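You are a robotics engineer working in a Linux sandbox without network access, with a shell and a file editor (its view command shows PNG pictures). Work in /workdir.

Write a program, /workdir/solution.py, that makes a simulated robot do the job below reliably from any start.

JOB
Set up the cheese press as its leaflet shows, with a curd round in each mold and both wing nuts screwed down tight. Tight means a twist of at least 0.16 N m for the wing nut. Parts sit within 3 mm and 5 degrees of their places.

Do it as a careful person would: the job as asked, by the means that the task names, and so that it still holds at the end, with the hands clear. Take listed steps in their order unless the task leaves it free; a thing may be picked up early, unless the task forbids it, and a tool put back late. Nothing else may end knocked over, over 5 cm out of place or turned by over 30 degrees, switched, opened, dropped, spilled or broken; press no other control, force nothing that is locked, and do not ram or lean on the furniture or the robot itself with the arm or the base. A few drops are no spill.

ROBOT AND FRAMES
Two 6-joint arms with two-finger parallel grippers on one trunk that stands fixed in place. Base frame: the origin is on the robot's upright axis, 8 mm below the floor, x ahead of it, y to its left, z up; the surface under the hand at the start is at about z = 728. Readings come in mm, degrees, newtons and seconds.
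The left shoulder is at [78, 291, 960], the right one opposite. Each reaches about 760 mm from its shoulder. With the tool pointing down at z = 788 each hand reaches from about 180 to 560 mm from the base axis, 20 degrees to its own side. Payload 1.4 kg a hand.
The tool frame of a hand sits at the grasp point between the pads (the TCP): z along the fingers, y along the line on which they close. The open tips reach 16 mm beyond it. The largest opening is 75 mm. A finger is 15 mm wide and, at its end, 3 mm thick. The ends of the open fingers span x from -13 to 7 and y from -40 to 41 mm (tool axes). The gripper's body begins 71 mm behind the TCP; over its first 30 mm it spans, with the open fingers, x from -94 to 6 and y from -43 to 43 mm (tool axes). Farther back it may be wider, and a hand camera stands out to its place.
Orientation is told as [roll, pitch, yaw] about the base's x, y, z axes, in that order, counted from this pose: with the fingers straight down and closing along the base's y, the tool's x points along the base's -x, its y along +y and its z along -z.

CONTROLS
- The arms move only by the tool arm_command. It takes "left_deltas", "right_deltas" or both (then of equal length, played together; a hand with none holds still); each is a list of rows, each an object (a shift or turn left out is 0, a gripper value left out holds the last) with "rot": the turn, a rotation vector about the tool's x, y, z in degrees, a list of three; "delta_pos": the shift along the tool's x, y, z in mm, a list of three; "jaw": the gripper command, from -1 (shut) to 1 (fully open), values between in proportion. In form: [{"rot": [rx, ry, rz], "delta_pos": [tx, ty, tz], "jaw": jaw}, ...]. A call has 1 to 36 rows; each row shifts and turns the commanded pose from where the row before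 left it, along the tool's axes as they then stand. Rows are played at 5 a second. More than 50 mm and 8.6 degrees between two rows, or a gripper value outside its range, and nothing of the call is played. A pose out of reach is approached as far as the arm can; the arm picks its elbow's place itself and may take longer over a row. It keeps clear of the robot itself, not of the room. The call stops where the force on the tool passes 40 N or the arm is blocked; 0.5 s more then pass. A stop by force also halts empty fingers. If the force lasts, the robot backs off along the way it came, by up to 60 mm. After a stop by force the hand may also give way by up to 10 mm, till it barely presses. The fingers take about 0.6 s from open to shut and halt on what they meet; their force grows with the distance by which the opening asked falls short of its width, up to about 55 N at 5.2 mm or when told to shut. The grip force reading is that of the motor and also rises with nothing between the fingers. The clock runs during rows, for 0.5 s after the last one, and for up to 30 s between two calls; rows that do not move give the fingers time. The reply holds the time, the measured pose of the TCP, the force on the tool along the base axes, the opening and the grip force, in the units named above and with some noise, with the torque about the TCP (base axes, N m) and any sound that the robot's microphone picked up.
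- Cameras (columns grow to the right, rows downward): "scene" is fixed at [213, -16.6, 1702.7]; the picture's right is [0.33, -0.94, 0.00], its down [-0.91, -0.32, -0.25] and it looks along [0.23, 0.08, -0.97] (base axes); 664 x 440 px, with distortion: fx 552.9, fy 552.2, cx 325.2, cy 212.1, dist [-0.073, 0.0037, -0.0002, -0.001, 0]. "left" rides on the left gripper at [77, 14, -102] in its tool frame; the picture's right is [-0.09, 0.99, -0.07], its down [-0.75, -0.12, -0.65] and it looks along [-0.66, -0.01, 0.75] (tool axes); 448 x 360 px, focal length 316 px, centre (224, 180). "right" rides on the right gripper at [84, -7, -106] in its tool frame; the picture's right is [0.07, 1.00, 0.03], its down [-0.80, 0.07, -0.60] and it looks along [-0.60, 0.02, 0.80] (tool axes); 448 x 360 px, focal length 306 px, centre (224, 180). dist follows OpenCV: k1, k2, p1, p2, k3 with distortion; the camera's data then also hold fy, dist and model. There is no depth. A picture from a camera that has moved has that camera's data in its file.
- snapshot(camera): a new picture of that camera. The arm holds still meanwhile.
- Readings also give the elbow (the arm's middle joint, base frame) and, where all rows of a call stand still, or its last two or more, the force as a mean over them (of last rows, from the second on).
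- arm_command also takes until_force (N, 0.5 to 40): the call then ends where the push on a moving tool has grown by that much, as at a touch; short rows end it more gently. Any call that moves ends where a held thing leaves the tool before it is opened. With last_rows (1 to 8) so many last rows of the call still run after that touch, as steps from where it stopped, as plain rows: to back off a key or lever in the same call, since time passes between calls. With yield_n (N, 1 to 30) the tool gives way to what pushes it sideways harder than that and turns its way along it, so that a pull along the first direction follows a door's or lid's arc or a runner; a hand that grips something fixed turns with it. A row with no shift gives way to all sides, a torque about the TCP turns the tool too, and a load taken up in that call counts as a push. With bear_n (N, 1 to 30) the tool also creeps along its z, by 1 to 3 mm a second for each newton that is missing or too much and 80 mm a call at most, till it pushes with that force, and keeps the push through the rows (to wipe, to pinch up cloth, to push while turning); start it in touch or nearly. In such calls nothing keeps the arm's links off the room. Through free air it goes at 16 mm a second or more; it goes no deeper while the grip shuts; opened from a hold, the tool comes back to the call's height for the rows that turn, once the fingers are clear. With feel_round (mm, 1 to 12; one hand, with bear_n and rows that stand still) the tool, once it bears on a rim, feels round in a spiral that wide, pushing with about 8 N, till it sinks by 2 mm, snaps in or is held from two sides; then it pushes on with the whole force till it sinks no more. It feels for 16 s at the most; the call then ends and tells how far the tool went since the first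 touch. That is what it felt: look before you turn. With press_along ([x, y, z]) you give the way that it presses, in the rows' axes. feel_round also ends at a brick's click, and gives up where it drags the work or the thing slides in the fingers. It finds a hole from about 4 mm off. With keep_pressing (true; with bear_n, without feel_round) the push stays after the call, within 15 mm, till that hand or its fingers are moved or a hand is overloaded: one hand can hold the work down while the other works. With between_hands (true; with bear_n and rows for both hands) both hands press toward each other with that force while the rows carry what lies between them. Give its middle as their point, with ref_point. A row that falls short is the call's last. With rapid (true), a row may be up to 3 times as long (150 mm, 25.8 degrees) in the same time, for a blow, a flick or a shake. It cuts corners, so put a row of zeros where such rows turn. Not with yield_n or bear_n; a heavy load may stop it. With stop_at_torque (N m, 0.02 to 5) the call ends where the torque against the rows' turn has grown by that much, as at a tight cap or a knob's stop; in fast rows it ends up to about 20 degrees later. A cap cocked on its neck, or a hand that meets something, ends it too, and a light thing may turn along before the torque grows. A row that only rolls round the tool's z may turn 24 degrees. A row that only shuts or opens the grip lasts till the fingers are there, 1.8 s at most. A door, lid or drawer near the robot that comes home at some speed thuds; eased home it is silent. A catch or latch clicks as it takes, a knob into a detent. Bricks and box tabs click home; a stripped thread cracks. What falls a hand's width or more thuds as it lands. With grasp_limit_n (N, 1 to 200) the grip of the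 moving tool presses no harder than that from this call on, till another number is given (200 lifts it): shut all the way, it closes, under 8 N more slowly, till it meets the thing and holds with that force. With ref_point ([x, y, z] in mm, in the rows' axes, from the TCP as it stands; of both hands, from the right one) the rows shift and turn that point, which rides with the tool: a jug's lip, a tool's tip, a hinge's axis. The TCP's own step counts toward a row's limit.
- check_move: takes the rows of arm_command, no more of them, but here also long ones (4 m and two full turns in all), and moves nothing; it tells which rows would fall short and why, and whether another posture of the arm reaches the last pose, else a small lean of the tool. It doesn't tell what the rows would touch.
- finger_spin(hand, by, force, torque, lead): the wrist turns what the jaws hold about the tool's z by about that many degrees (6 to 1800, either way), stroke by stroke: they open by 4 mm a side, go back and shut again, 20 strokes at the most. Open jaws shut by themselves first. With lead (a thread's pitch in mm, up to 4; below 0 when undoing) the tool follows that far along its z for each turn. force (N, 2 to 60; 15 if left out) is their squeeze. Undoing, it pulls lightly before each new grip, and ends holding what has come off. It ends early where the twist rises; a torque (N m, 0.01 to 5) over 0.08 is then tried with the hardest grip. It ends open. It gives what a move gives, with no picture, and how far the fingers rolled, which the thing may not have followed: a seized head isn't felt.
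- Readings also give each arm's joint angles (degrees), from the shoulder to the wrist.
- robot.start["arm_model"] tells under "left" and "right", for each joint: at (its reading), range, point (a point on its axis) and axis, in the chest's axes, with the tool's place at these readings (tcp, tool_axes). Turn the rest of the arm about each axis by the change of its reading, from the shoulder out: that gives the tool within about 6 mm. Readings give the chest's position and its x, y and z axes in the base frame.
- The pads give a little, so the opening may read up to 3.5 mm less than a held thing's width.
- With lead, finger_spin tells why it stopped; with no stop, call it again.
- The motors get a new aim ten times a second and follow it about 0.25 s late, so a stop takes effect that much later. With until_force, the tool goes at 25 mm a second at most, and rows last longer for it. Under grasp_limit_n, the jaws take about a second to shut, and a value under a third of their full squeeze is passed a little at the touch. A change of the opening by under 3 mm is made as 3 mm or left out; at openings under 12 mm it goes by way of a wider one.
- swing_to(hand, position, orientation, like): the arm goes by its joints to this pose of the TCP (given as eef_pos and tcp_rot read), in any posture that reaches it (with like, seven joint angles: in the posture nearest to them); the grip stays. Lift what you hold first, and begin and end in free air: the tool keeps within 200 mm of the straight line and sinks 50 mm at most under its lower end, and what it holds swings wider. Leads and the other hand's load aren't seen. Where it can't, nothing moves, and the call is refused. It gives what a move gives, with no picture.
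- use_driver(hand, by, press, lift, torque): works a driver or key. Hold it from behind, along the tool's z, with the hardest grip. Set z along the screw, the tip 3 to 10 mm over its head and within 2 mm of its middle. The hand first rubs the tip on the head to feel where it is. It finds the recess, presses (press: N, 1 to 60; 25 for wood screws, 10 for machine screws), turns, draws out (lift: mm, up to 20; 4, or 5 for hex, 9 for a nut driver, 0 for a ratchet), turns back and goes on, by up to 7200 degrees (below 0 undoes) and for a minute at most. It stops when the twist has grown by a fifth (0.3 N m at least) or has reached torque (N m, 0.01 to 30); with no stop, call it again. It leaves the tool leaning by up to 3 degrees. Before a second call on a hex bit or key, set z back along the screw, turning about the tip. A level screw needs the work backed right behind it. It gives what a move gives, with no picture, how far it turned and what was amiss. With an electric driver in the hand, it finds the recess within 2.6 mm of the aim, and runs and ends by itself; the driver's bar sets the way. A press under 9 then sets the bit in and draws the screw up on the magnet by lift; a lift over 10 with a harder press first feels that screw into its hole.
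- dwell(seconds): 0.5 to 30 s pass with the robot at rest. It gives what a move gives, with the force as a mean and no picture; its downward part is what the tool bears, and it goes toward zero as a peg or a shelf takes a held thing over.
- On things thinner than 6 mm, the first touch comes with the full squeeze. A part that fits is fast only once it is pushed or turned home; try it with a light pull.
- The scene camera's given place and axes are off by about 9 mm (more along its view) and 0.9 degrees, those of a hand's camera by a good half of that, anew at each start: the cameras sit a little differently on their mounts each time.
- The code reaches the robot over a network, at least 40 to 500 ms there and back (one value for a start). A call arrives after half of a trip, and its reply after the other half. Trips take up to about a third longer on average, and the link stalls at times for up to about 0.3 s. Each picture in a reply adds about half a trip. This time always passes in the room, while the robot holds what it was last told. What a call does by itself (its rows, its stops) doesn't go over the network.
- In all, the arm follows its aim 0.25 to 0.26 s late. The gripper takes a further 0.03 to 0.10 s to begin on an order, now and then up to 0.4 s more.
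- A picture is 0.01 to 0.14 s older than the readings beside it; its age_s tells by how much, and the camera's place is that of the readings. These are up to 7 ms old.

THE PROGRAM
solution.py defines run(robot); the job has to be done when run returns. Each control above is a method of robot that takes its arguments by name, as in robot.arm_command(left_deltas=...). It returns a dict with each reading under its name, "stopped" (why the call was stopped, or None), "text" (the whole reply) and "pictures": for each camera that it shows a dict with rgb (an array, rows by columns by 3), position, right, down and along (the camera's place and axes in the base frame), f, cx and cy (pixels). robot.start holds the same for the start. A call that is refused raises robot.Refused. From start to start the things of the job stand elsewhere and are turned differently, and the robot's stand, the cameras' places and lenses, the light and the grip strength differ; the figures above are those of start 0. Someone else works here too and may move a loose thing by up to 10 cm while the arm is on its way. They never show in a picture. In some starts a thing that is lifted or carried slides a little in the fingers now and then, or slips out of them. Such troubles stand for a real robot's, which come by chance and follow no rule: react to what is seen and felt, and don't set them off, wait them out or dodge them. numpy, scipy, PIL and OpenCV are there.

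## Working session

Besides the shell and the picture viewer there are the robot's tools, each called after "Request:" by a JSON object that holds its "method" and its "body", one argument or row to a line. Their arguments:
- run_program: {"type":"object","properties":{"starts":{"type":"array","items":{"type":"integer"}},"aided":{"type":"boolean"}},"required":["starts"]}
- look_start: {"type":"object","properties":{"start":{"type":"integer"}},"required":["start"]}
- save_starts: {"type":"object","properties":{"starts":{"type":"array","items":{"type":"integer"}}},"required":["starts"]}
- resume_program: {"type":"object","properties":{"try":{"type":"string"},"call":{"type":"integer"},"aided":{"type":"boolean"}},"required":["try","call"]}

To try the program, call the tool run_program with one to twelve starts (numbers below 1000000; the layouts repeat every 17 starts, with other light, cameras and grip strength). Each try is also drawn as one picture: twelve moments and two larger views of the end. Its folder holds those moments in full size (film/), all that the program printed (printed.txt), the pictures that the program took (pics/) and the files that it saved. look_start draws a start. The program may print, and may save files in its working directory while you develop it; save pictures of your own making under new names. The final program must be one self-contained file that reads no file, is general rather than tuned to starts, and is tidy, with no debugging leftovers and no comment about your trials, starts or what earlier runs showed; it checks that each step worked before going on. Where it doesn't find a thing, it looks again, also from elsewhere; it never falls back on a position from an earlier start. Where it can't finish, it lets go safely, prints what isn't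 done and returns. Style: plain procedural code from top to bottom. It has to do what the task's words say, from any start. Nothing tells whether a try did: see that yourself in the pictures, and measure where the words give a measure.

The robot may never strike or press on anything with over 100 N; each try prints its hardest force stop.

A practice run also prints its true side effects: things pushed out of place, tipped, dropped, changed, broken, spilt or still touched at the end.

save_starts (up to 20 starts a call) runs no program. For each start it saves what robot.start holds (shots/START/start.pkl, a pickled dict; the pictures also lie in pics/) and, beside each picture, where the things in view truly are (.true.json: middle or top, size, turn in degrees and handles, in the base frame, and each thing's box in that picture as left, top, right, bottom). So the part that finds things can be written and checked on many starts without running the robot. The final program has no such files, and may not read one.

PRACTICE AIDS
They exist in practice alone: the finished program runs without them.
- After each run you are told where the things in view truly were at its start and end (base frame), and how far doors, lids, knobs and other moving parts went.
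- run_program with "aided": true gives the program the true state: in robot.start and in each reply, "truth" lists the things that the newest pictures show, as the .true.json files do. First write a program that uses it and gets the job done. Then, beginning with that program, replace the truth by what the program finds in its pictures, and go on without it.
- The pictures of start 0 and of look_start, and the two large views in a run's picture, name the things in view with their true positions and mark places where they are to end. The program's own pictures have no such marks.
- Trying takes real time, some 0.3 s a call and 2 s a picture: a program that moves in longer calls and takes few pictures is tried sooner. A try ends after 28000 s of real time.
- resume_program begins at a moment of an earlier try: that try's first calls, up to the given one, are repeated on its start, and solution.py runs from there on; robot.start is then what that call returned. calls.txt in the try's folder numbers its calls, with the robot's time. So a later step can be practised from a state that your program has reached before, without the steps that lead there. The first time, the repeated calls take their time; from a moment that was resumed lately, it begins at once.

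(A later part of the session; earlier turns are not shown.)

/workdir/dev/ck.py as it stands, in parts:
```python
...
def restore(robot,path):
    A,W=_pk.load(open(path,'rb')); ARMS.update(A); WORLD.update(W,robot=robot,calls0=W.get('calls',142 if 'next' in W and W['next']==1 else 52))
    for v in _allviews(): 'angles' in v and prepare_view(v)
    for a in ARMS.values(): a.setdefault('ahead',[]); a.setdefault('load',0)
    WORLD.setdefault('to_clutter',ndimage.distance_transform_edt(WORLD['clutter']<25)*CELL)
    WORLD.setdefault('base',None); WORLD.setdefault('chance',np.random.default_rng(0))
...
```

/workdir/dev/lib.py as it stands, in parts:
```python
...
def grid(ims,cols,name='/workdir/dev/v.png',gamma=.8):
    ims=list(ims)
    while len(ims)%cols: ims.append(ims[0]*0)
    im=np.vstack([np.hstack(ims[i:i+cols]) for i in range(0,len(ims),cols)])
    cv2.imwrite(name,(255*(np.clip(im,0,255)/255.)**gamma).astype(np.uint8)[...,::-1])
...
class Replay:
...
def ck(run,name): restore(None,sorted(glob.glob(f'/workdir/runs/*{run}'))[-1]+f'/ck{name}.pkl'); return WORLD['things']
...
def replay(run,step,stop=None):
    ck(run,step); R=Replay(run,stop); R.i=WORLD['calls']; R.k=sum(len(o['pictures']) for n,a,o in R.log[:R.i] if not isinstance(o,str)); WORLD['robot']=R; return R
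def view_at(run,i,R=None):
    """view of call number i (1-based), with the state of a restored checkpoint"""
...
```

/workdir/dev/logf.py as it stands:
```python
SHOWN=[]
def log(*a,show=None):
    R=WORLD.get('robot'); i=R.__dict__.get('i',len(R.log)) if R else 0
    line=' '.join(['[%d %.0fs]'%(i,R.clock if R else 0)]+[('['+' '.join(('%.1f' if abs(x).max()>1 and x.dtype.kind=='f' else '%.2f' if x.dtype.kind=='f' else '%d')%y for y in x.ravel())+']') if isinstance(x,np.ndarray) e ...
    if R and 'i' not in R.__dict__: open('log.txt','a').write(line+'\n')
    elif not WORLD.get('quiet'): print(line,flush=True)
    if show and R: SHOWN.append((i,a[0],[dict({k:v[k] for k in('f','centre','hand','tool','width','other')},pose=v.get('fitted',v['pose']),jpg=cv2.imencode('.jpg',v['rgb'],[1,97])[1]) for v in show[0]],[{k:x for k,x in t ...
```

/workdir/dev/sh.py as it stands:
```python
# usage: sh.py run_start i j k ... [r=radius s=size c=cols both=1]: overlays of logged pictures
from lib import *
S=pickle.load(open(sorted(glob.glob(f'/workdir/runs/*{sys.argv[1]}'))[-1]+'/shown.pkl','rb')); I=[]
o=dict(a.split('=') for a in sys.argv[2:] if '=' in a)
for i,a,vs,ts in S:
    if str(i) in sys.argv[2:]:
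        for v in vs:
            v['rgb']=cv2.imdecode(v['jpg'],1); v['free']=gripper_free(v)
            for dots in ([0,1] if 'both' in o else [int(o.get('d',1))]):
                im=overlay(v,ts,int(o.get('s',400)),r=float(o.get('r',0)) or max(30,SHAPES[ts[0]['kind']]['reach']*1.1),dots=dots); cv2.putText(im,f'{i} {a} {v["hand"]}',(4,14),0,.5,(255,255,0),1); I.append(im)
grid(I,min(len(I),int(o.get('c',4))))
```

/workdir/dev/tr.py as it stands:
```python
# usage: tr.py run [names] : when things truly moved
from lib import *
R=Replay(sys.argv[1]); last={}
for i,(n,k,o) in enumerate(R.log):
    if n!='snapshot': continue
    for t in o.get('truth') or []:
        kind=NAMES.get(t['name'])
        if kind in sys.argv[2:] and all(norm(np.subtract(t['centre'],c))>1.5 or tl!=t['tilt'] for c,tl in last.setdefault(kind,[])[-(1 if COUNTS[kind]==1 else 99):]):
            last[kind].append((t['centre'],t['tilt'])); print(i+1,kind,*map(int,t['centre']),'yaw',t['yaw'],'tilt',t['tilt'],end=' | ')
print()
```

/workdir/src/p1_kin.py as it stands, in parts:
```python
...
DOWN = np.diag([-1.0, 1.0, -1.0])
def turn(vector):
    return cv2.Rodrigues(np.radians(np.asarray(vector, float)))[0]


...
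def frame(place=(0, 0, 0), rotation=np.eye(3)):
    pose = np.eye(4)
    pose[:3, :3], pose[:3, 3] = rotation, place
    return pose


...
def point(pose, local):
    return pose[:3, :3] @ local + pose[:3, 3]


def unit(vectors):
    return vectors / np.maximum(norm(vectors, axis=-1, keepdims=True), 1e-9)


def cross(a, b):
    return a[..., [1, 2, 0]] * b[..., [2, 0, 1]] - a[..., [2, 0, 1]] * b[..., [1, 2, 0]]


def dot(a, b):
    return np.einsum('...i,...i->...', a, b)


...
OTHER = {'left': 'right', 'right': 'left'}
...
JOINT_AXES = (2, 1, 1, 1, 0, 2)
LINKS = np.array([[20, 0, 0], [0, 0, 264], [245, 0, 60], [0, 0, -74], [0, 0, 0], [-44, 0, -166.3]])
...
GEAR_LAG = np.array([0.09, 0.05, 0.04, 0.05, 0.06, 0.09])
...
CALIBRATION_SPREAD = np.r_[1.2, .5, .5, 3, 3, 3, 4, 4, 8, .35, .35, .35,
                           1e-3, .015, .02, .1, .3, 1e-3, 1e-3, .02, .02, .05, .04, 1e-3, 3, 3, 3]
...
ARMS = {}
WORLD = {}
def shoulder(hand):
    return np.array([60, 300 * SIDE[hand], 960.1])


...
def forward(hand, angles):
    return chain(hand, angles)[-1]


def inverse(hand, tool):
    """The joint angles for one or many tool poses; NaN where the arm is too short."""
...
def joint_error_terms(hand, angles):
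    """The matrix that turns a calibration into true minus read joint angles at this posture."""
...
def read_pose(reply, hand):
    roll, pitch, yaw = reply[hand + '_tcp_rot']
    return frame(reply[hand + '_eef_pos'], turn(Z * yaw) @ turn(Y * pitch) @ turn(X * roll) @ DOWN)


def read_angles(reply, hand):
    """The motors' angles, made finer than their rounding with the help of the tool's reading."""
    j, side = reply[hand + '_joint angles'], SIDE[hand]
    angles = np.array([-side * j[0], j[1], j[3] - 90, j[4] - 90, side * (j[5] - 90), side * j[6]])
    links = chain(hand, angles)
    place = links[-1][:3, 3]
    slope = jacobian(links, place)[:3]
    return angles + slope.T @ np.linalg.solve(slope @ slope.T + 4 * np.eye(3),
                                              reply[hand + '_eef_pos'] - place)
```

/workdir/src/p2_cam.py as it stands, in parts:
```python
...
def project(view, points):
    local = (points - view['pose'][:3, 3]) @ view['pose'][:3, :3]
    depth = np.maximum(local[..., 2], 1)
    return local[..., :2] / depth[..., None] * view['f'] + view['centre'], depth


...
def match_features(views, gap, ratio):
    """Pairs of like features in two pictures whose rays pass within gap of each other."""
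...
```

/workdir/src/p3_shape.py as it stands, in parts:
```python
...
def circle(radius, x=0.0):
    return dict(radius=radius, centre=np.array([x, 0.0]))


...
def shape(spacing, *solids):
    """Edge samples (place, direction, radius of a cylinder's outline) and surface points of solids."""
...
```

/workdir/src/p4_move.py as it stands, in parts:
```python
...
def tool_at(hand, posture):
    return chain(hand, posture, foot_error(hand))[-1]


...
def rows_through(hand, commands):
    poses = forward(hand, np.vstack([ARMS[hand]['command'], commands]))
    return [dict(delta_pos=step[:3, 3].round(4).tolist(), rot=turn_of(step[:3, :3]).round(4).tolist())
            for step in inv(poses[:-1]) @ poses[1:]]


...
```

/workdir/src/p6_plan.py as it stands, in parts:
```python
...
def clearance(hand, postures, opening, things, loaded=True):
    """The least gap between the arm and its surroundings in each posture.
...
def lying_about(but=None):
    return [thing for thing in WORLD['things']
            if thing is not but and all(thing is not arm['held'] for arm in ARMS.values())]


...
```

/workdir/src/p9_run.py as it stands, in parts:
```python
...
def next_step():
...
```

```bash
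cd /workdir/dev; cat > t33.py <<'E'
# richer calibration models on many views
from lib import *
import lib,warnings; warnings.simplefilter('ignore')
from scipy.optimize import least_squares
run=sys.argv[1]; h=sys.argv[2]; T=ck(run,0); R=Replay(run)
snaps=[i+1 for i,(n,a,o) in enumerate(R.log) if n=='snapshot' and a['camera']==h]
S=[]
for i in snaps:
    v=view_at(run,i,R); del v['colour'],v['edges']; v['i']=i
    if v['width']>54.5 and all(abs(v['angles']-u['angles']).max()>8 for u in S): S.append(v)
S=S[:64]; sift=cv2.SIFT_create(900,3,.01)
for v in S:
    sp,l=sift.detectAndCompute(cv2.cvtColor(v['rgb'],cv2.COLOR_RGB2GRAY),cv2.erode(v['free'].astype(np.uint8),np.ones((15,15)))); v['spots']=np.array([s.pt for s in sp])-.25; v['looks']=np.sqrt(l/l.sum(1,keepdims=True))
P=match_features(S,10,.8); rng=np.random.default_rng(0)
M=np.array([(i,j,*a,*b) for i,j,A,B in P for a,b in list(zip(A,B))[::len(A)//25+1]]); I,J=M[:,0].astype(int),M[:,1].astype(int); print(len(S),len(M))
Q=np.array([v['angles'] for v in S]); W=np.array([v['way'] for v in S]); JE=np.array([joint_error_terms(h,q) for q in Q]); c0=ARMS[h]['calibration'].copy()
G=dict(cal=CALIBRATION_SPREAD*np.r_[np.ones(6),.3*np.ones(3),np.ones(18)],lag=np.ones(6)*.1,f=np.array([.02,4,4]),k=np.array([.05]),len=np.ones(18)*2,tilt=np.ones(18)*.5,ratio=np.ones(6)*.01,sin=np.ones(12)*.5,sin2=np.ones(12)*.3,slack=np.ones(len(S))*.3)
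def cams(p):
    c=c0+p['cal']; q=Q+JE@c-(GEAR_LAG+p['lag'])*W+Q*p['ratio']+np.sin(np.radians(Q))*p['sin'][:6]+np.cos(np.radians(Q))*p['sin'][6:]+np.sin(np.radians(2*Q))*p['sin2'][:6]+np.cos(np.radians(2*Q))*p['sin2'][6:]; q[:,0]+=p['slack']; q=np.radians(q); pose=frame(shoulder(h))
    for j,ax in enumerate(JOINT_AXES):
        a,b=(ax+1)%3,(ax+2)%3; st=np.zeros((len(q),4,4))+np.eye(4); st[:,a,a]=st[:,b,b]=np.cos(q[:,j]); st[:,b,a]=np.sin(q[:,j]); st[:,a,b]=-st[:,b,a]
        pose=pose@st@frame(LINKS[j]+p['len'][3*j:3*j+3],turn(p['tilt'][3*j:3*j+3]))
    return pose@frame(rotation=DOWN)@ARMS[h]['mount']@frame(c[6:9],turn(c[9:12]))
def miss(p):
    C=cams(p); f=S[0]['f']*(1+p['f'][0]); c=S[0]['centre']+p['f'][1:]
    def ray(px,K):
        x=(px-c)/f; x=x*(1+p['k']*(x*x).sum(1,keepdims=True)); return np.einsum('nij,nj->ni',C[K,:3,:3],unit(np.c_[x,np.ones(len(x))]))
    a,b=ray(M[:,2:4],I),ray(M[:,4:],J); t=C[I,:3,3]-C[J,:3,3]; ta,tb=cross(a,cross(b,t)),cross(b,cross(t,a))
    return dot(cross(a,b),t)*f/np.sqrt(dot(ta,ta)+dot(tb,tb))
for names in (['cal'],['cal','lag'],*[['cal','lag',n] for n in ('f','k','len','tilt','ratio','sin','sin2','slack')]):
    sp=np.concatenate([G[n] for n in names]); x=np.zeros(len(sp))
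    def un(x):
        p={n:0*G[n] for n in G}; k=0
        for n in names: p[n]=(x*sp)[k:k+len(G[n])]; k+=len(G[n])
        return p
    for tol in (4,3,2,1.5,1,1,1):
        r=miss(un(x)); Jm=np.array([(miss(un(x+1e-4*e))-r)/1e-4 for e in np.eye(len(x))]).T; w=.3/tol**2/(1+(r/tol)**2)**2
        x-=np.linalg.solve(Jm.T*w@Jm+np.eye(len(x)),Jm.T@(w*r)+x)
    r=miss(un(x)); print(names[-1],'in.5 %.3f in1 %.3f in3 %.3f'%tuple((abs(r)<t).mean() for t in(.5,1,3)),un(x)[names[-1]]*(100 if names[-1] in('ratio','k') else 1) if names[-1]!='cal' else '',flush=True)
print(' '.join('%d:%.0f,%.0f/%.2f'%(v['i'],*v['angles'][:2],s) for v,s in zip(S,un(x)['slack']) if abs(s)>.15))
E
(python t33.py 026_start106 left > /tmp/a.txt & python t33.py 026_start109 left >/tmp/b.txt; wait); cat /tmp/a.txt /tmp/b.txt | cut -c1-260
```

```text
41 2949
cal in.5 0.497 in1 0.680 in3 0.901 
lag in.5 0.500 in1 0.682 in3 0.898 [ 0.04 -0.01 -0.01  0.   -0.02  0.02]
f in.5 0.508 in1 0.686 in3 0.899 [-0.   -1.15  0.36]
k in.5 0.497 in1 0.684 in3 0.897 [-0.41]
len in.5 0.516 in1 0.692 in3 0.898 [ 1.52  0.01  0.    0.5   0.01  0.7  -0.94  0.01 -1.02  0.74  0.01 -0.33  0.74  0.41  0.24 -0.44  0.13  0.24]
tilt in.5 0.530 in1 0.718 in3 0.915 [ 0.22  0.23 -0.01 -0.36 -0.01 -0.45 -0.22 -0.01 -0.28  0.02  0.19  0.34  0.02 -0.   -0.    0.02  0.1  -0.04]
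ratio in.5 0.522 in1 0.685 in3 0.897 [ 0.16  0.03 -0.07 -0.17 -0.3  -0.24]
sin in.5 0.526 in1 0.700 in3 0.898 [ 0.11 -0.09 -0.01  0.07 -0.11 -0.2  -0.07  0.06 -0.44 -0.22  0.05  0.09]
sin2 in.5 0.522 in1 0.706 in3 0.899 [ 0.11  0.01  0.02  0.11 -0.06 -0.01  0.05  0.06 -0.2  -0.03  0.03  0.04]
slack in.5 0.620 in1 0.796 in3 0.930 [-0.   -0.11 -0.13 -0.04 -0.27 -0.01 -0.14 -0.24 -0.05 -0.05 -0.02 -0.18 -0.11 -0.01 -0.13  0.04 -0.23 -0.08  0.    0.18  0.21  0.05 -0.1  -0.08  0.17 -0.08  0.04  0.79  0.23 -0.01  0.02 -0.17 -0.2
 -0.04 -0.09  0.01  0.41  0.43  0.15  0.01 -0.15]
12:-36,21/-0.27 18:-31,3/-0.24 26:-4,-10/-0.18 123:-49,56/-0.23 165:1,61/0.18 168:-11,51/0.21 324:-40,39/0.17 360:6,64/0.79 362:-2,57/0.23 379:-34,20/-0.17 383:-29,0/-0.20 427:1,62/0.41 431:-3,58/0.43 448:-31,20/-0.15
42 2867
cal in.5 0.513 in1 0.721 in3 0.922 
lag in.5 0.521 in1 0.731 in3 0.922 [ 0.   -0.02 -0.03  0.03  0.03 -0.  ]
f in.5 0.524 in1 0.729 in3 0.922 [-0.   -0.29  0.43]
k in.5 0.525 in1 0.732 in3 0.923 [-0.3]
len in.5 0.536 in1 0.737 in3 0.921 [ 0.52  0.21  0.    0.53  0.21 -1.14  0.81  0.21  0.6   0.45  0.21  2.05  0.45 -0.51 -0.95 -0.95  0.66 -0.95]
tilt in.5 0.546 in1 0.729 in3 0.922 [-0.2   0.23 -0.01 -0.13 -0.15 -0.07  0.2  -0.01  0.13  0.    0.13  0.06  0.    0.04 -0.01 -0.08 -0.04  0.03]
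ratio in.5 0.528 in1 0.731 in3 0.924 [ 0.09 -0.09 -0.13 -0.37  0.05 -0.16]
sin in.5 0.546 in1 0.742 in3 0.926 [-0.2  -0.11 -0.13 -0.26  0.05 -0.16  0.41 -0.13  0.27 -0.17  0.02  0.1 ]
sin2 in.5 0.542 in1 0.743 in3 0.923 [-0.13 -0.05 -0.06 -0.02  0.04  0.06  0.11 -0.01  0.11 -0.13 -0.01 -0.  ]
slack in.5 0.685 in1 0.803 in3 0.932 [ 0.03  0.04  0.01  0.05 -0.11 -0.04 -0.05 -0.12  0.07 -0.04  0.09 -0.07  0.09  0.    0.04  0.04  0.03  0.22  0.1   0.1   0.01 -0.04  0.03 -0.07 -0.13  0.02  0.   -0.04 -0.01 -0.03  0.01 -0.08 -0.16
  0.13 -0.   -0.03 -0.04  0.03 -0.01 -0.01 -0.04 -0.03]
240:-20,68/0.22 521:-70,-9/-0.16
```

```bash
cd /workdir/dev; cat > t34.py <<'E'
from lib import *
import lib,warnings,traceback; warnings.simplefilter('ignore')
R=replay(sys.argv[1],sys.argv[2]); tv=travel
def _t(h,g,rest=2): WORLD['last']=(h,g); tv(h,g,rest)
lib.travel=_t
try: next_step()
except End: print('end')
except RuntimeError as e:
    print(e,[f.name for f in traceback.extract_tb(e.__traceback__)][2:]); h,g=WORLD['last']; a=ARMS[h]
    print(a['posture'],a['tool'][:3,3],g,tool_at(h,g)[:3,3],ARMS[OTHER[h]]['posture'])
    print(clearance(h,np.linspace(a['posture'],g,20),75,lying_about()))
    print(R.log[R.i-1][2]['text'][-500:])
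E
python t34.py 026_start105 7; python t34.py 026_start106 6;  for s in 108 109; do echo == $s; grep -E "STEP|take|direct|spot|goal|MISHAP|moved|review|closed" ../runs/026_start$s/log.txt | grep -v -E "direct|closed|goal" | cut -c1-120 | tr '\n' '|'; cut -c1-330 ../runs/026_start$s/printed.txt; done
```

```text
[404 0s] direct -7.6
[404 0s] take follower [185.3 -111.6 745.5] tilt 15 left 14 -7.6 [-0.26 0.04 -0.97] 
[407 673s] still follower [0.10 -0.30 -0.15] [0.69 0.62 0.66 0.68 0.71 0.68 0.16] 54
no free way for the left arm ['set_up', 'stack', 'fetch', 'take', 'find_again', 'vantage', '_t', 'travel']
[-66.01  30.52  -8.31 -28.5  -19.05 111.93] [ 153.02 -142.7   931.45] [-72.04  29.    -6.34 -18.    -1.84   6.4 ] [150.97 -20.48 912.06] [-23.48 -22.81  24.07 -10.23   0.21  -0.42]
[44.   44.   44.   44.   40.43 28.08 17.32  8.65  2.62 -0.34 -0.02  2.42  6.2  11.27 17.55 24.97 33.43 37.22 38.87 39.69]
taken
[481 0s] direct -5.6
[481 0s] take mold [606.9 288.2 747.0] tilt 2 left 9 -5.6 [0.35 -0.01 -0.94] 
[484 990s] still mold [1.8 -2.3 0.6] [0.40 0.42 0.56 0.43 0.41 0.50 0.38] 107
[486 993s] still mold [0.2 -2.3 0.6] [0.37 0.51 0.39 0.42 0.54 0.39 0.32] 107
the left arm does not reach ['set_up', 'stack', 'fetch', 'take', 'reach_for', 'arrive', 'slide']
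[ -0.26  66.65 -44.92 -40.24  -2.17   5.23] [604.65 286.82 790.59] [ -0.48  61.04 -39.22 -41.16  -0.45   5.15] [596.39 289.77 813.61] [-24.19 -23.26  23.77  -9.49  -0.28   0.24]
[ 9.33  9.4   9.6   9.91 10.2  10.6  11.1  11.69 12.36 13.09 13.88 14.71 15.59 16.49 17.43 18.38 19.36 20.36 21.37 22.39]
taken
== 108
[54 111s] STEP 1 base|[54 111s] spot [345.0 -21.0 728.5] ['pan']|[54 111s] take pan [369.8 -24.2 740.5] tilt 1 right 59 -9.4 [0.02 0.00 -1.00] |[64 126s] spots pan right -3 [300.0 180.0] tipped 0|[76 142s] moved pan [1.9 -1.5 1.2] [0.17 -0.59 0.07] [0.67 0.57] [360 139]|[76 142s] take base [577.1 -90.5 815.4] tilt 1 right 362 -5.4 [-0.06 0.50 -0.87] |[100 183s] moved base [-0.9 1.8 0.5] [0.20 0.35 -0.50] [0.68 0.60] [83 220]|[100 183s] STEP 2 ('pan', 0)|[100 183s] take pan [301.8 178.5 740.6] tilt 1 left 44 -12.9 [0.13 -0.12 -0.98] |[150 248s] STEP 3 ('curd', 33.8)|[150 248s] take curd [626.8 40.1 738.3] tilt 89 right 16 -19.4 [0.65 0.21 -0.73] |[162 271s] spots curd right -8 [457.5 -222.8] tipped 8|[173 288s] moved curd [1.7 -0.2 -0.2] [-0.01 0.09 -0.00] [0.89 0.00] [53 0]|[173 288s] take curd [457.7 -228.2 746.9] tilt 180 right 11 -5.8 [-0.00 -0.00 -1.00] |[201 325s] STEP 4 ('curd', -33.8)|[201 325s] take curd [219.1 -180.5 741.0] tilt 22 left 37 -12.2 [-0.13 -0.16 -0.98] |[232 378s] STEP 5 ('mold', 33.8)|[232 378s] take mold [516.0 106.8 757.3] tilt 0 left 11 -3.9 [0.00 0.00 -1.00] |[264 430s] STEP 6 ('mold', -33.8)|[264 430s] take mold [526.3 -231.9 755.6] tilt 0 right 11 -3.8 [0.00 -0.00 -1.00] |[304 479s] STEP 7 ('follower', 33.8)|[304 479s] take follower [225.0 143.5 742.8] tilt 18 left 13 -6.4 [0.05 -0.25 -0.97] |[316 512s] take follower [228.5 143.8 739.2] tilt 8 left 13 -6.0 [-0.21 -0.04 -0.98] |[327 542s] take follower [228.3 143.9 739.3] tilt 9 left 13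 -5.9 [-0.02 0.25 -0.97] |[329 545s] MISHAP the left arm was stopped: out of reach|[383 629s] review [0.02 0.11 -0.68] 0.69|[393 656s] STEP 8 ('follower', 33.8)|[393 656s] take follower [224.5 143.1 743.4] tilt 18 left 13 -7.0 [0.00 -0.18 -0.98] |[404 704s] take follower [228.6 143.5 739.0] tilt 7 left 13 -6.0 [-0.23 -0.05 -0.97] |[416 736s] take follower [227.5 144.3 740.2] tilt 12 left 13 -6.0 [-0.16 -0.05 -0.99] |[427 765s] take follower [228.0 144.4 739.7] tilt 11 left 13 -5.9 [-0.01 0.19 -0.98] |[429 768s] MISHAP the left arm was stopped: out of reach|[481 849s] review [0.41 0.16 -0.55] 0.68|[491 876s] STEP 9 ('follower', 33.8)|[491 876s] take follower [225.0 143.1 743.4] tilt 17 left 13 -5.9 [0.04 0.22 -0.98] |[525 940s] STEP 10 ('follower', -33.8)|[525 940s] take follower [387.3 -225.5 748.9] tilt 1 right 11 -3.3 [0.01 -0.01 -1.00] |[563 992s] STEP 11 ('bar', 0)|[563 992s] take bar [248.8 -33.8 738.0] tilt 0 left 30 -4.7 [0.01 -0.17 -0.98] |[597 1042s] MISHAP the bar slipped out of the fingers|   [328 544s] arm_command left hand out of reach, approached as far as the arm can: row 7 (row 7: the arm would meet the robot's body; short by 10.0 mm and 1.0 degrees) | left joints allow a turn about the tool's z of: [30.0, -130.0]
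Mishap: the left arm was stopped: out of reach.
at step 7 ('follower', 33.8)
   [428 767s] arm_command left hand out of reach, approached as far as the arm can: row 4 (row 4: the arm would meet the robot's body; short by 6.0 mm and 0.0 degrees) | left joints allow a turn about the tool's z of: [30.0, -130.0]
Mishap: the left arm was stopped: out of reach.
at step 8 ('follower', 33.8)
   [597 1042s] arm_command left joints allow a turn about the tool's z of: [10.0, -150.0] | stopped in row 6 (left hand): the held thing left the tool; the commanded pose is now the measured one
Mishap: the bar slipped out of the fingers.
at step 11 ('bar', 0)
undone 7 [('bar', 0)]
real 1366 s, robot 1161 s
== 109
[54 108s] STEP 1 base|[54 108s] spot [363.0 -3.0 735.4] ['pan', 'bar']|[54 108s] take pan [439.2 16.5 747.1] tilt 1 right 59 -9.1 [0.02 0.00 -1.00] |[65 124s] spots pan right -2 [492.0 -108.0] tipped 0|[77 138s] moved pan [0.21 0.25 -0.05] [0.29 -0.32 0.28] [0.62 0.00] [261 0]|[77 138s] take bar [364.9 -6.4 744.2] tilt 4 left 31 -5.7 [0.06 0.00 -1.00] |[87 156s] spots bar left -4 [396.0 168.0] tipped 0|[99 173s] moved bar [0.2 2.0 0.3] [-0.17 0.20 0.30] [0.88 0.00] [70 0]|[99 173s] take base [604.0 -6.6 822.7] tilt 0 right 259 -4.9 [0.63 0.11 -0.76] |[124 214s] moved base [-1.8 -1.9 0.4] [0.25 0.18 -0.34] [0.74 0.60] [66 235]|[124 214s] STEP 2 ('pan', 0)|[124 214s] take pan [492.1 -107.8 746.2] tilt 0 right 44 -13.4 [-0.04 0.17 -0.98] |[237 347s] STEP 3 ('curd', 33.8)|[237 347s] take curd [722.7 67.8 745.6] tilt 88 left 957 -23.8 [0.77 -0.08 -0.63] AWKWARD|[242 358s] MISHAP the left arm does not reach|[294 438s] review [1.6 -0.4 -0.4] 0.60|[304 463s] STEP 4 ('curd', 33.8)|[304 463s] take curd [722.5 68.5 745.7] tilt 83 left 996 -24.5 [0.77 -0.17 -0.61] AWKWARD|[308 499s] MISHAP the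 left arm does not reach|[362 581s] review [0.11 -0.30 0.51] 0.61|[372 606s] STEP 5 ('curd', 33.8)|[372 606s] take curd [721.2 68.1 746.7] tilt 88 left 957 -21.9 [0.78 -0.26 -0.57] AWKWARD|[383 651s] spots curd left -10 [404.2 256.3] tipped 24|[395 670s] moved curd [6.6 1.4 0.3] [-0.07 0.09 -0.00] [0.83 0.00] [53 0]|[395 670s] take curd [414.6 241.4 754.2] tilt 180 left 11 -5.3 [-0.00 -0.00 -1.00] |[448 728s] STEP 6 ('curd', -33.8)|[448 728s] take curd [558.8 -227.3 754.8] tilt 2 right 11 -6.0 [0.03 -0.02 -1.00] |[474 773s] STEP 7 ('mold', 33.8)|[474 773s] take mold [523.1 135.3 766.5] tilt 1 left 11 -4.0 [-0.01 -0.00 -1.00] |[507 823s] STEP 8 ('mold', -33.8)|[507 823s] take mold [660.9 -225.8 763.6] tilt 5 right 7 -11.3 [0.60 0.23 -0.77] |[538 864s] STEP 9 ('follower', 33.8)|[538 864s] take follower [533.4 248.3 756.1] tilt 2 left 11 -3.7 [0.03 0.00 -1.00] |[547 888s] take follower [568.8 184.3 757.0] tilt 1 left 11 -4.3 [0.02 -0.00 -1.00] |[583 931s] STEP 10 ('follower', -33.8)|[583 931s] take follower [420.2 -183.8 756.3] tilt 1 right 11 -3.3 [0.01 -0.00 -1.00] |[624 982s] STEP 11 ('bar', 0)|[624 982s] take bar [394.4 169.6 744.9] tilt 0 left 21 -7.9 [0.17 0.04 -0.98] |[676 1048s] STEP 12 ('spring', 84.4)|[676 1048s] take spring [449.3 130.6 747.9] tilt 0 left 11 -8.3 [-0.01 -0.01 -1.00] |[709 1090s] STEP 13 ('spring', -84.4)|[709 1090s] take spring [371.3 -175.5 748.3] tilt 1 right 11 -8.4 [-0.00 -0.02 -1.00] |[745 1137s] STEP 14 ('washer', 84.4)|[745 1137s] take washer [466.5 239.9 739.0] tilt 3 left 9 -4.7 [0.03 0.01 -1.00] |[830 1228s] MISHAP the washer does not go into its place|[836 1238s] spots washer left -2 [468.0 216.0] tipped 0|[847 1250s] moved washer [-1.4 3.7 -0.4] [0.04 -0.07 0.01] [0.72 0.00] [58 0]|Mishap: the left arm does not reach.
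at step 3 ('curd', 33.8)
Mishap: the left arm does not reach.
at step 4 ('curd', 33.8)
Mishap: the washer does not go into its place.
at step 14 ('washer', 84.4)
undone 4 [('washer', 84.4)]
real 1836 s, robot 1635 s
```

```bash
cd /workdir/dev; cat > lg.sh <<'E'
# lg.sh run from to [pattern]
awk -F'[][ ]' "(\$2>=$2 && \$2<=$3)" /workdir/runs/*$1/log.txt | grep -E "${4:-.}" | sed -E 's/^\[([0-9]+) [0-9]+s\]/\1/' | cut -c1-${5:-170}
E
bash lg.sh 026_start108 304 329; bash lg.sh 026_start108 563 597; echo; bash lg.sh 026_start109 124 237 thread | tr '\n' ' '; echo; bash lg.sh 026_start109 745 790; python tr.py 026_start108 follower bar base; python sh.py 026_start108 307 309 319 321 s=330 c=4; cp v.png /tmp/a.png;  python sh.py 026_start109 $(bash lg.sh 026_start109 745 800 sight | cut -d' ' -f1 | sed -n '2p;4p') s=330 c=4;  python -c "
import cv2,numpy as np
a,b=cv2.imread('/tmp/a.png'),cv2.imread('v.png'); w=max(a.shape[1],b.shape[1])
cv2.imwrite('v.png',np.vstack([np.pad(x,((0,0),(0,w-x.shape[1]),(0,0))) for x in (a,b)]))"
```

```text
304 SET mold -33.80 [0.81 -0.56 -0.88] 0.67 0.62 [0.69 0.58] [103 86]
304 ck6=304
304 STEP 7 ('follower', 33.8)
304 direct -6.4
304 take follower [225.0 143.5 742.8] tilt 18 left 13 -6.4 [0.05 -0.25 -0.97] 
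307 still follower [0.6 -1.0 1.0] [0.77 0.72 0.67 0.66 0.66 0.66 0.50] 89
309 still follower [-0.35 -0.10 -0.38] [0.72 0.67 0.66 0.66 0.66 0.53 0.14] 86
316 direct -6.0
316 take follower [228.5 143.8 739.2] tilt 8 left 13 -6.0 [-0.21 -0.04 -0.98] 
318 still follower [-3.0 -0.9 3.0] [0.70 0.72 0.69 0.70] 59
320 still follower [0.2 -0.5 1.3] [0.70 0.72 0.69 0.79 0.15] 88
327 direct -5.9
327 take follower [228.3 143.9 739.3] tilt 9 left 13 -5.9 [-0.02 0.25 -0.97] 
329 MISHAP the left arm was stopped: out of reach
563 SET follower -33.80 [0.73 -0.31 0.67] 1.62 0.51 [0.56 0.48] [75 40]
563 ck10=563
563 STEP 11 ('bar', 0)
563 direct -4.7
563 take bar [248.8 -33.8 738.0] tilt 0 left 30 -4.7 [0.01 -0.17 -0.98] 
566 still bar [1.5 0.8 -0.1] [0.86 0.80 0.75 0.89 0.69 0.72 0.86] 76
568 still bar [-0.64 -0.34 -0.25] [0.80 0.76 0.89 0.68 0.71 0.87 0.86] 78
569 at [0.42 0.77 -0.89]
570 closed bar 31.00 31.27
573 grip bar [2.8 3.9 -1.9] [-2.2 9.4 1.8] [0.58] [69]
573 goal left -1.8 [343.4 -20.4 843.8]
577 sight base [0.4 0.4 1.1] [0.83 0.63] bar [-0.32 0.10 -0.76] [1.6 0.4 -0.1] [0.56 0.16] [72 106]
578 lower [-2.8 -0.8 -1.5] [0.11 -0.15 -0.41] lead [2.0 0.6 1.0] [4.8 -4.2 0.7]
580 sight base [0.05 0.16 -0.65] [0.85 0.58] bar [1.1 -0.0 1.0] [1.6 0.6 1.6] [0.44 0.18] [70 117]
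580 thread [-2.7 -3.6 13.7] [-2.8 -0.1 18.5]
582 lower [-6.4 -2.0 19.9] [-2.1 -1.9 -0.4] lead [4.0 2.0 1.0] [-0.7 1.4 9.5]
585 sight base [1.2 0.7 0.2] [0.83 0.58] bar [-1.3 -1.2 -1.0] [-2.3 3.8 0.4] [0.42 0.26] [71 117]
585 thread [-2.1 1.6 13.0] [-2.3 1.4 20.0]
587 lower [-1.8 1.6 18.3] [-1.8 -1.4 -0.3] lead [5.2 1.0 1.0] [2.5 -4.1 7.0]
590 sight base [-1.4 -0.1 0.3] [0.00 0.58] bar [-1.4 -1.2 -0.5] [-2.9 4.4 0.3] [0.43 0.27] [75 115]
590 thread [-1.0 -0.2 13.2] [-1.1 0.2 19.6]
592 lower [0.1 -2.3 7.8] [-0.9 -1.1 0.2] lead [5.2 2.4 1.0] [3.4 -2.8 2.2]
595 sight base [0.48 -0.13 0.06] [0.90 0.67] bar [-4.5 2.8 -7.8] [-17.2 5.0 -0.2] [0.50 0.26] [83 120]
595 thread [5.9 4.3 24.6] [2.3 5.7 -10.2]
597 MISHAP the bar slipped out of the fingers
597 ck11=597

143 thread [4.4 -1.9 17.2] [4.4 -0.8 18.4] 148 thread [-1.8 1.4 9.7] [-2.5 2.2 24.8] 153 thread [-1.5 1.6 6.1] [-2.1 2.8 21.2] 157 thread [-0.5 -1.1 -6.0] [-1.2 -0.5 9.5] 162 thread [-0.4 -0.4 -6.5] [-1.2 -1.2 10.1] 167 thread [-0.1 -0.1 -5.3] [-0.9 -0.1 11.0] 172 thread [-0.5 -0.3 -5.9] [-1.3 -0.8 10.0] 177 thread [-0.2 -0.2 -7.1] [-0.9 -0.7 8.8] 182 thread [0.0 -0.2 -7.7] [-0.8 0.2 8.8] 187 thread [-0.0 -0.1 -6.3] [-0.8 0.7 10.0] 192 thread [-0.3 -0.0 -4.2] [-1.0 1.3 11.8] 197 thread [-0.1 0.1 -5.3] [-0.9 0.7 11.0] 202 thread [-0.1 -0.0 -5.7] [-0.9 0.7 10.1] 207 thread [0.3 -0.0 -8.4] [-0.4 0.4 7.7] 212 thread [0.3 0.0 -6.3] [-0.5 0.0 9.6] 217 thread [-0.2 -0.0 -5.0] [-1.0 1.1 11.3] 222 thread [0.0 -0.1 -5.3] [-0.9 0.4 12.1] 226 thread [0.7 -0.7 -21.4] [-0.1 -0.0 -5.2] 
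745 SET spring -84.40 [0.39 0.66 -0.28] 1.03 0.54 [0.74 0.40] [50 49]
745 ck13=745
745 STEP 14 ('washer', 84.4)
745 direct -4.7
745 take washer [466.5 239.9 739.0] tilt 3 left 9 -4.7 [0.03 0.01 -1.00] 
748 still washer [1.9 0.1 -0.3] [0.77 0.76 0.68 0.70 0.72 0.73 0.73] 59
750 still washer [0.72 -0.66 -0.97] [0.75 0.67 0.69 0.71 0.72 0.76 0.64] 59
752 at [0.27 0.11 -0.84]
753 closed washer 22.60 24.46
756 grip washer [-0.72 -0.37 0.35] [0.3 -1.1 -0.1] [0.64] [38]
756 goal left -1.7 [360.2 80.2 892.0]
760 sight base [0.15 -0.85 0.06] [0.51 0.59] washer [0.09 -0.07 -0.30] [2.0 3.3 -0.0] [0.62 0.00] [38 2]
761 lower [0.54 0.06 0.11] [-0.03 -0.07 -0.16] lead [-0.38 -0.04 -0.08] [4.7 -2.9 0.6]
763 sight base [0.20 0.11 -0.17] [0.53 0.56] washer [0.21 -0.27 -0.25] [0.13 0.36 -0.01] [0.54 0.05] [38 6]
763 thread [-0.0 -0.3 9.1]
765 lower [-0.4 -0.7 5.1] [-0.06 -0.25 0.10] lead [-0.15 0.38 -0.07] [2.2 -2.0 9.7]
768 sight base [-0.26 -0.81 -0.03] [0.52 0.58] washer [0.08 -0.18 -0.24] [-0.72 -0.82 0.02] [0.50 0.04] [37 6]
768 thread [0.6 1.1 6.5]
770 lower [1.6 1.7 4.8] [0.12 0.25 0.14] lead [-1.1 -0.6 -0.1] [3.8 -2.0 7.4]
773 sight base [0.34 0.63 -0.19] [0.52 0.58] washer [0.30 -0.19 -0.05] [-0.40 -0.40 0.03] [0.52 0.12] [37 6]
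773 thread [0.0 -0.6 5.2]
775 lower [0.8 0.6 4.7] [0.40 0.45 0.07] lead [-1.7 -1.0 -0.1] [2.3 -2.0 10.0]
778 sight base [-0.10 -0.69 0.42] [0.52 0.58] washer [0.10 -0.40 0.19] [-0.46 -0.36 -0.04] [0.47 0.12] [37 5]
778 thread [-0.4 -1.7 7.5]
780 lower [-0.3 -0.2 4.1] [-0.02 0.04 0.17] lead [-1.5 -1.0 -0.1] [3.7 -2.5 6.1]
783 sight base [0.35 0.78 -0.41] [0.51 0.58] washer [-0.09 0.10 -0.12] [-0.21 -0.41 -0.00] [0.52 0.00] [37 7]
783 thread [-0.9 -1.1 5.8]
785 lower [-0.4 -1.0 4.5] [0.21 0.11 -0.01] lead [-1.3 -0.4 -0.1] [3.6 -2.5 9.4]
788 sight base [-0.22 -0.60 0.54] [0.51 0.60] washer [0.17 -0.18 -0.11] [-0.46 -0.72 -0.02] [0.51 0.11] [37 8]
788 thread [0.1 -0.3 7.6]
790 lower [0.2 0.6 3.9] [0.17 0.39 0.08] lead [-1.4 -0.8 -0.1] [4.6 -2.4 5.3]
4 base 570 -97 819 yaw -176.0 tilt 1 | 4 bar 242 -35 742 yaw -85.0 tilt 0 | 4 follower 221 142 747 yaw -85.0 tilt 18 | 4 follower 378 -229 754 yaw 109.0 tilt 0 | 86 base 567 -105 852 yaw -175.0 tilt 3 | 90 base 339 -24 854 yaw 99.0 tilt 0 | 99 base 338 -23 821 yaw 99.0 tilt 0 | 500 follower 219 132 792 yaw -84.0 tilt 19 | 503 follower 334 13 868 yaw -166.0 tilt 1 | 506 follower 334 12 855 yaw -166.0 tilt 1 | 510 follower 332 12 835 yaw -166.0 tilt 1 | 515 follower 333 13 826 yaw -165.0 tilt 2 | 519 follower 332 11 826 yaw -165.0 tilt 2 | 524 follower 332 11 826 yaw -165.0 tilt 0 | 537 follower 382 -229 799 yaw 108.0 tilt 1 | 540 follower 343 -50 866 yaw 130.0 tilt 3 | 543 follower 343 -58 852 yaw 129.0 tilt 3 | 552 follower 344 -58 838 yaw 129.0 tilt 2 | 557 follower 343 -57 827 yaw 129.0 tilt 2 | 562 follower 343 -57 826 yaw 129.0 tilt 0 | 573 bar 242 -30 770 yaw -84.0 tilt 1 | 576 bar 336 -24 932 yaw -79.0 tilt 9 | 579 bar 335 -29 919 yaw -80.0 tilt 3 | 584 bar 332 -27 920 yaw -81.0 tilt 2 | 589 bar 333 -24 920 yaw -81.0 tilt 3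 | 594 bar 334 -22 919 yaw -82.0 tilt 9 | 
```

View /workdir/dev/v.png

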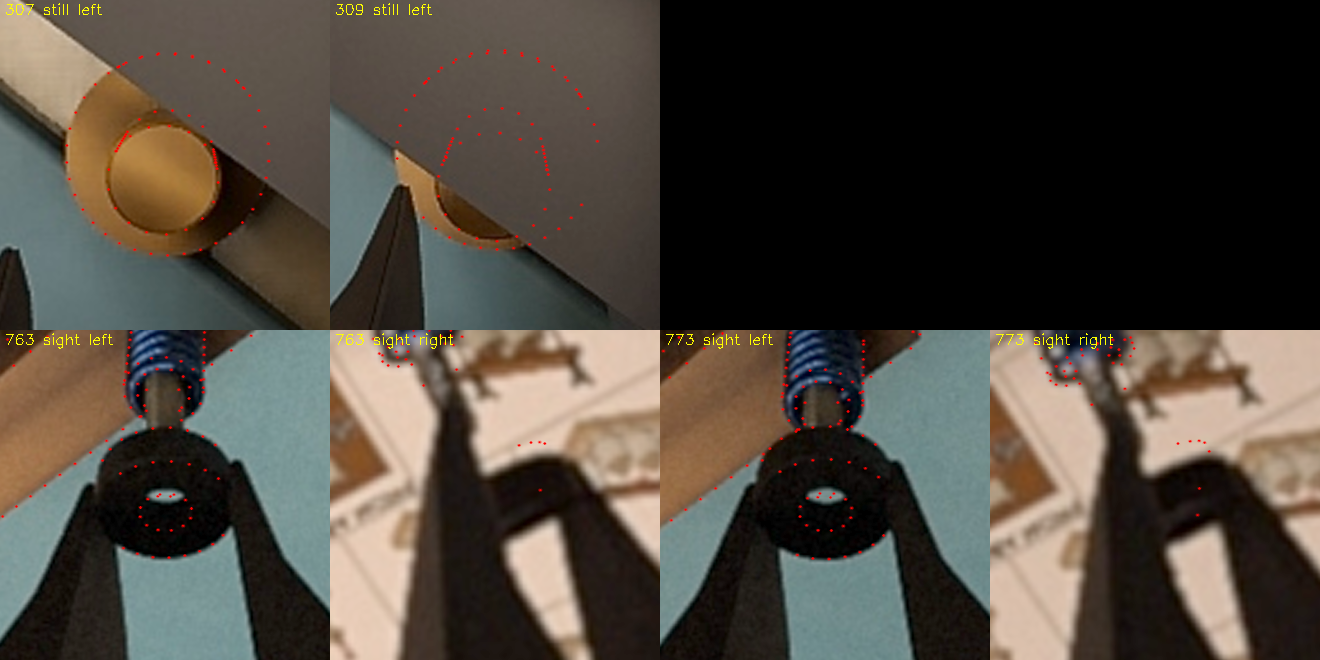

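```bash
cd /workdir/dev; cat > t35.py <<'E'
from lib import *
import warnings; warnings.simplefilter('ignore')
I=[]
for run,c,ids in (('026_start108',6,(307,309,573)),('026_start105',7,(77,407,409,411,138))):
    ck(run,c); R=Replay(run)
    for i in ids:
        v=view_at(run,i,R); im=v['rgb'].copy()
        for x,z,col in ((170,865,(255,0,0)),(170,794,(0,255,0)),(150,865,(0,0,255))):
            p,d=project(v,np.array([[x,y,z] for y in range(-400,400,5)],float))
            for q in p[d>20]: cv2.circle(im,tuple(q.astype(int).tolist()),1,col,-1)
        cv2.putText(im,str(i),(4,14),0,.5,(255,255,0),1); I.append(im)
grid(I,4)
for run,c,i in (('026_start106',5,480),('026_start108',6,328),('026_start108',6,428)):
    ck(run,c); R=Replay(run); n,a,o=R.log[i-1]; h=[k for k in a if 'deltas' in k][0][:-7]
    prev=[o for n,a,o in R.log[:i-1] if n=='arm_command'][-1]; P=read_pose(prev,h); Q=[]
    for r in a[h+'_deltas']: P=P@frame(r['delta_pos'],turn(r['rot'])); Q.append(inverse(h,P))
    Q=np.array(Q); print(run,i,o[h+'_joint angles']); print(np.c_[Q,forward(h,Q)[:,:3,3]][:10].round(0))
print([j['range'] for j in R.start['arm_model']['left']['joints']] if 'joints' in R.start['arm_model']['left'] else R.start['arm_model']['left'])
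E
python t35.py | cut -c1-900
```

```text
026_start106 480 [43.0, 22.1, 0.0, 82.5, 87.3, 83.8, 9.1]
[[ 50.  28. -24. -10. -10. -52. 308.   1. 992.]
 [ 49.  27. -21.  -9.  -7. -45. 297. -15. 989.]
 [ 48.  25. -19.  -8.  -5. -39. 287. -30. 987.]
 [ 47.  24. -16.  -7.  -2. -32. 277. -45. 985.]
 [ 45.  23. -13.  -6.   1. -26. 267. -59. 984.]
 [ 44.  22. -10.  -5.   4. -19. 257. -72. 983.]
 [ 43.  21.  -8.  -4.   6. -12. 247. -85. 983.]
 [ 42.  19.  -5.  -3.   9.  -6. 238. -97. 982.]
 [ 42.  19.  -5.  -3.   9.  -6. 238. -97. 982.]
 [ 42.  19.  -5.  -3.   9.  -6. 238. -97. 982.]]
026_start108 328 [52.7, 24.0, 0.0, 119.5, 49.7, 98.5, -8.7]
[[-49.   3.  23. -20.   6. -13. 219. 158. 937.]
 [-51.  -0.  25. -22.   5. -10. 213. 149. 939.]
 [-51.  -0.  25. -22.   5. -10. 213. 149. 939.]
 [-52.   8.  26. -28.   7.  -9. 220. 143. 902.]
 [-52.  14.  28. -33.   8.  -9. 222. 138. 869.]
 [-53.  20.  29. -38.   8.  -8. 221. 136. 837.]
 [-54.  26.  30. -43.   9.  -7. 217. 137. 804.]
 [-54.  26.  30. -43.   9.  -7. 217. 137. 804.]
 [-54.  26.  30. -43.   9.  -7. 217. 137. 804.]
 [-54.  26.  30. -43.   9.  -7. 217. 137. 804.]]
026_start108 428 [51.4, 21.6, 0.0, 122.3, 47.0, 97.2, -10.0]
[[-49.  11.  25. -25.   7. -12. 223. 156. 898.]
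 [-50.  15.  28. -32.   7. -11. 224. 148. 867.]
 [-52.  19.  31. -39.   7.  -9. 221. 143. 835.]
 [-53.  23.  34. -47.   8.  -8. 217. 140. 804.]
 [-53.  23.  34. -47.   8.  -8. 217. 140. 804.]
 [-53.  23.  34. -47.   8.  -8. 217. 140. 804.]
 [-53.  23.  34. -47.   8.  -8. 217. 140. 804.]]
{'at': [33.16, 19.61, 0.0, 86.28, 74.17, 90.45, 32.77], 'range': [[-148.0, 173.0], [-88.0, 118.0], [0.0, 0.0], [2.0, 175.0], [-88.0, 88.0], [2.0, 178.0], [-118.0, 118.0]], 'point': [[60.0, 300.0, -40.9], [76.7, 289.0, 0.0], [76.7, 289.0, 0.0], [150.9, 240.6, 248.7], [361.9, 102.7, 239.3], [394.9, 81.1, 165.3], [362.0, 103.0, 130.0]], 'axis': [[0.0, 0.0, -1.0], [0.547, 0.8371, 0.0], [0.0, 0.0, 0.0], [0.547, 0.8371, 0.0], [0.547, 0.8371, 0.0], [0.8371, -0.547, -0.001], [-0.0034, -0.0071, 1.0]], 'slides': [False, False, False, False, False, False, False], 'tcp': [318.4, 104.2, -1.1], 'tool_axes': [[-1.0, 0.0069, -0.0034], [0.0069, 1.0, 0.0071], [0.0034, 0.0071, -1.0]]}
```

View /workdir/dev/v.png

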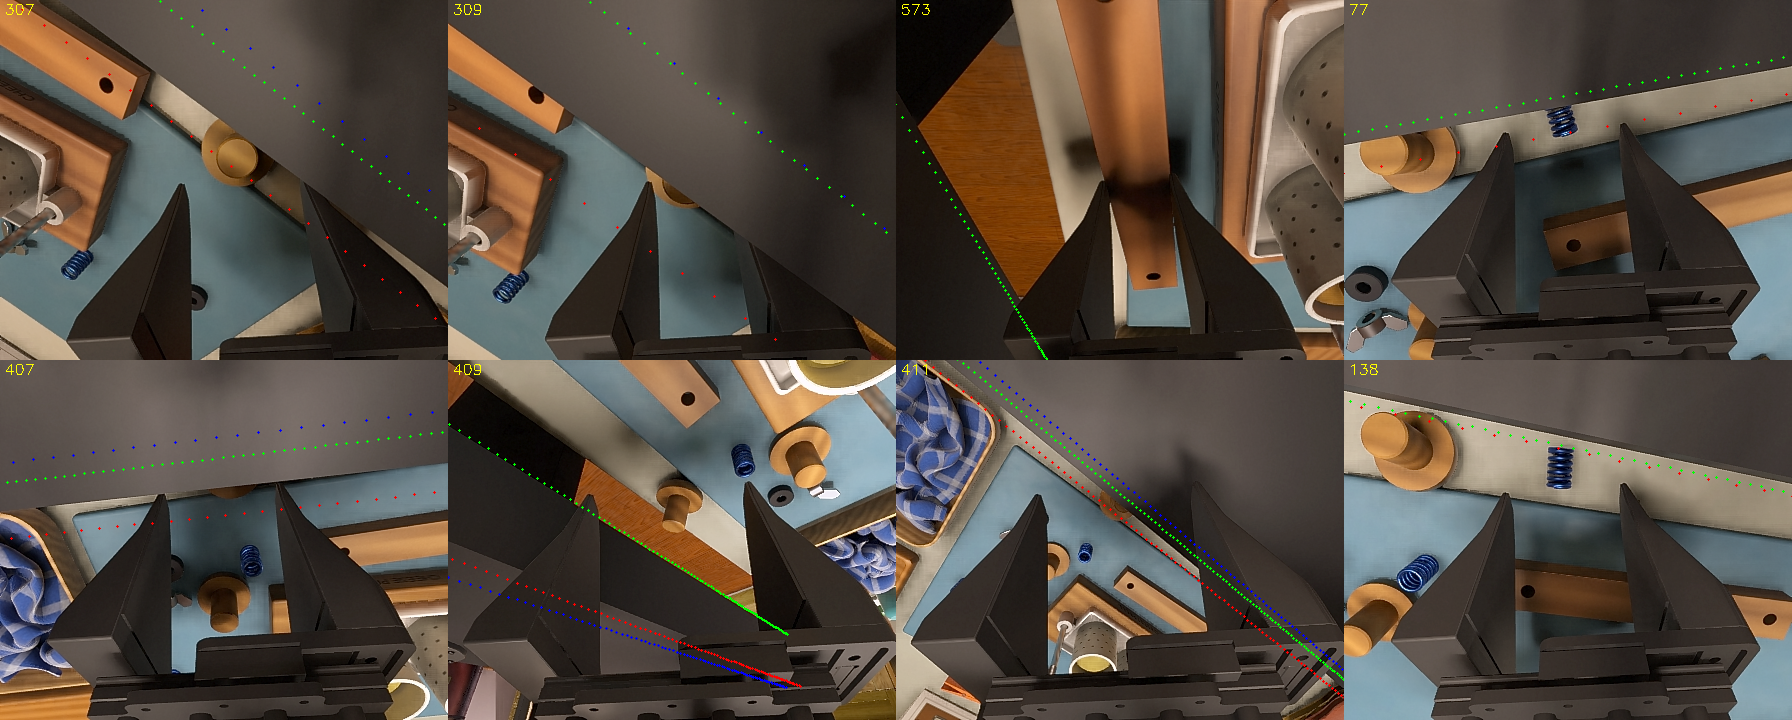

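```bash
cd /workdir/dev; cat > t36.py <<'E'
from lib import *
import warnings,re; warnings.simplefilter('ignore')
for d in sorted(glob.glob('/workdir/runs/02[0-9]_start*')):
    run=os.path.basename(d)
    if not os.path.exists(d+'/rec.pkl') or not glob.glob(d+'/ck*.pkl'): continue
    R=Replay(run); restore(None,sorted(glob.glob(d+'/ck*.pkl'))[0]); best=[]
    for a in ARMS.values(): a['held']=None
    for i,(n,a,o) in enumerate(R.log):
        if n!='arm_command' or isinstance(o,str): continue
        h=[k for k in a if 'deltas' in k][0][:-7]; q=read_angles(o,h); cam=forward(h,q)@ARMS[h]['mount']; p=point(cam,-13*Z)
        gap=np.hypot(max(p[0]-170,0),p[2]-np.clip(p[2],794,865))-20
        m=re.search(r'\(row \d+: (.*?degrees)\)',o['text'])
        if m: print(run,i+1,h,q.round(0),p.round(0),'%.0f'%gap,m.group(1))
        else: best.append((round(gap),i+1,p.round(0).tolist()))
    print(run,sorted(best)[:2])
E
python t36.py | cut -c1-200
```

```text
020_start102 [(91, 13, [118.0, 28.0, 976.0]), (142, 8, [331.0, -315.0, 883.0])]
024_start102 [(56, 173, [156.0, 204.0, 941.0]), (56, 176, [150.0, -202.0, 941.0])]
024_start104 [(37, 354, [227.0, -4.0, 856.0]), (37, 355, [227.0, -4.0, 856.0])]
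024_start107 [(47, 778, [224.0, 247.0, 905.0]), (51, 785, [227.0, 246.0, 907.0])]
024_start110 [(16, 679, [206.0, -20.0, 819.0]), (18, 686, [208.0, -17.0, 820.0])]
025_start114 [(179, 23, [152.0, 214.0, 1064.0]), (179, 48, [162.0, -221.0, 1064.0])]
025_start115 [(179, 48, [155.0, -213.0, 1064.0]), (183, 19, [194.0, -3.0, 1067.0])]
025_start116 [(178, 23, [155.0, 211.0, 1063.0]), (182, 48, [157.0, -218.0, 1067.0])]
025_start117 [(176, 48, [156.0, -215.0, 1061.0]), (178, 23, [159.0, 221.0, 1063.0])]
025_start118 [(175, 23, [160.0, 214.0, 1060.0]), (180, 48, [152.0, -224.0, 1065.0])]
026_start105 [(-3, 144, [155.0, -30.0, 882.0]), (-2, 141, [155.0, -28.0, 883.0])]
026_start106 480 right [43. 22. -7. -3.  6. -9.] [ 204. -139. 1102.] 219 joint 4 at its end (1 is at the shoulder); short by 6.0 mm and 3.0 degrees
026_start106 [(37, 423, [155.0, -184.0, 922.0]), (41, 418, [133.0, -118.0, 926.0])]
026_start108 328 left [-53.  24.  29. -40.   9.  -9.] [192. 193. 951.] 69 the arm would meet the robot's body; short by 10.0 mm and 1.0 degrees
026_start108 428 left [-51.  22.  32. -43.   7. -10.] [192. 203. 947.] 65 the arm would meet the robot's body; short by 6.0 mm and 0.0 degrees
026_start108 [(0, 208, [138.0, -175.0, 885.0]), (0, 209, [138.0, -175.0, 885.0])]
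026_start109 [(47, 300, [101.0, -110.0, 932.0]), (49, 368, [100.0, -112.0, 934.0])]
```

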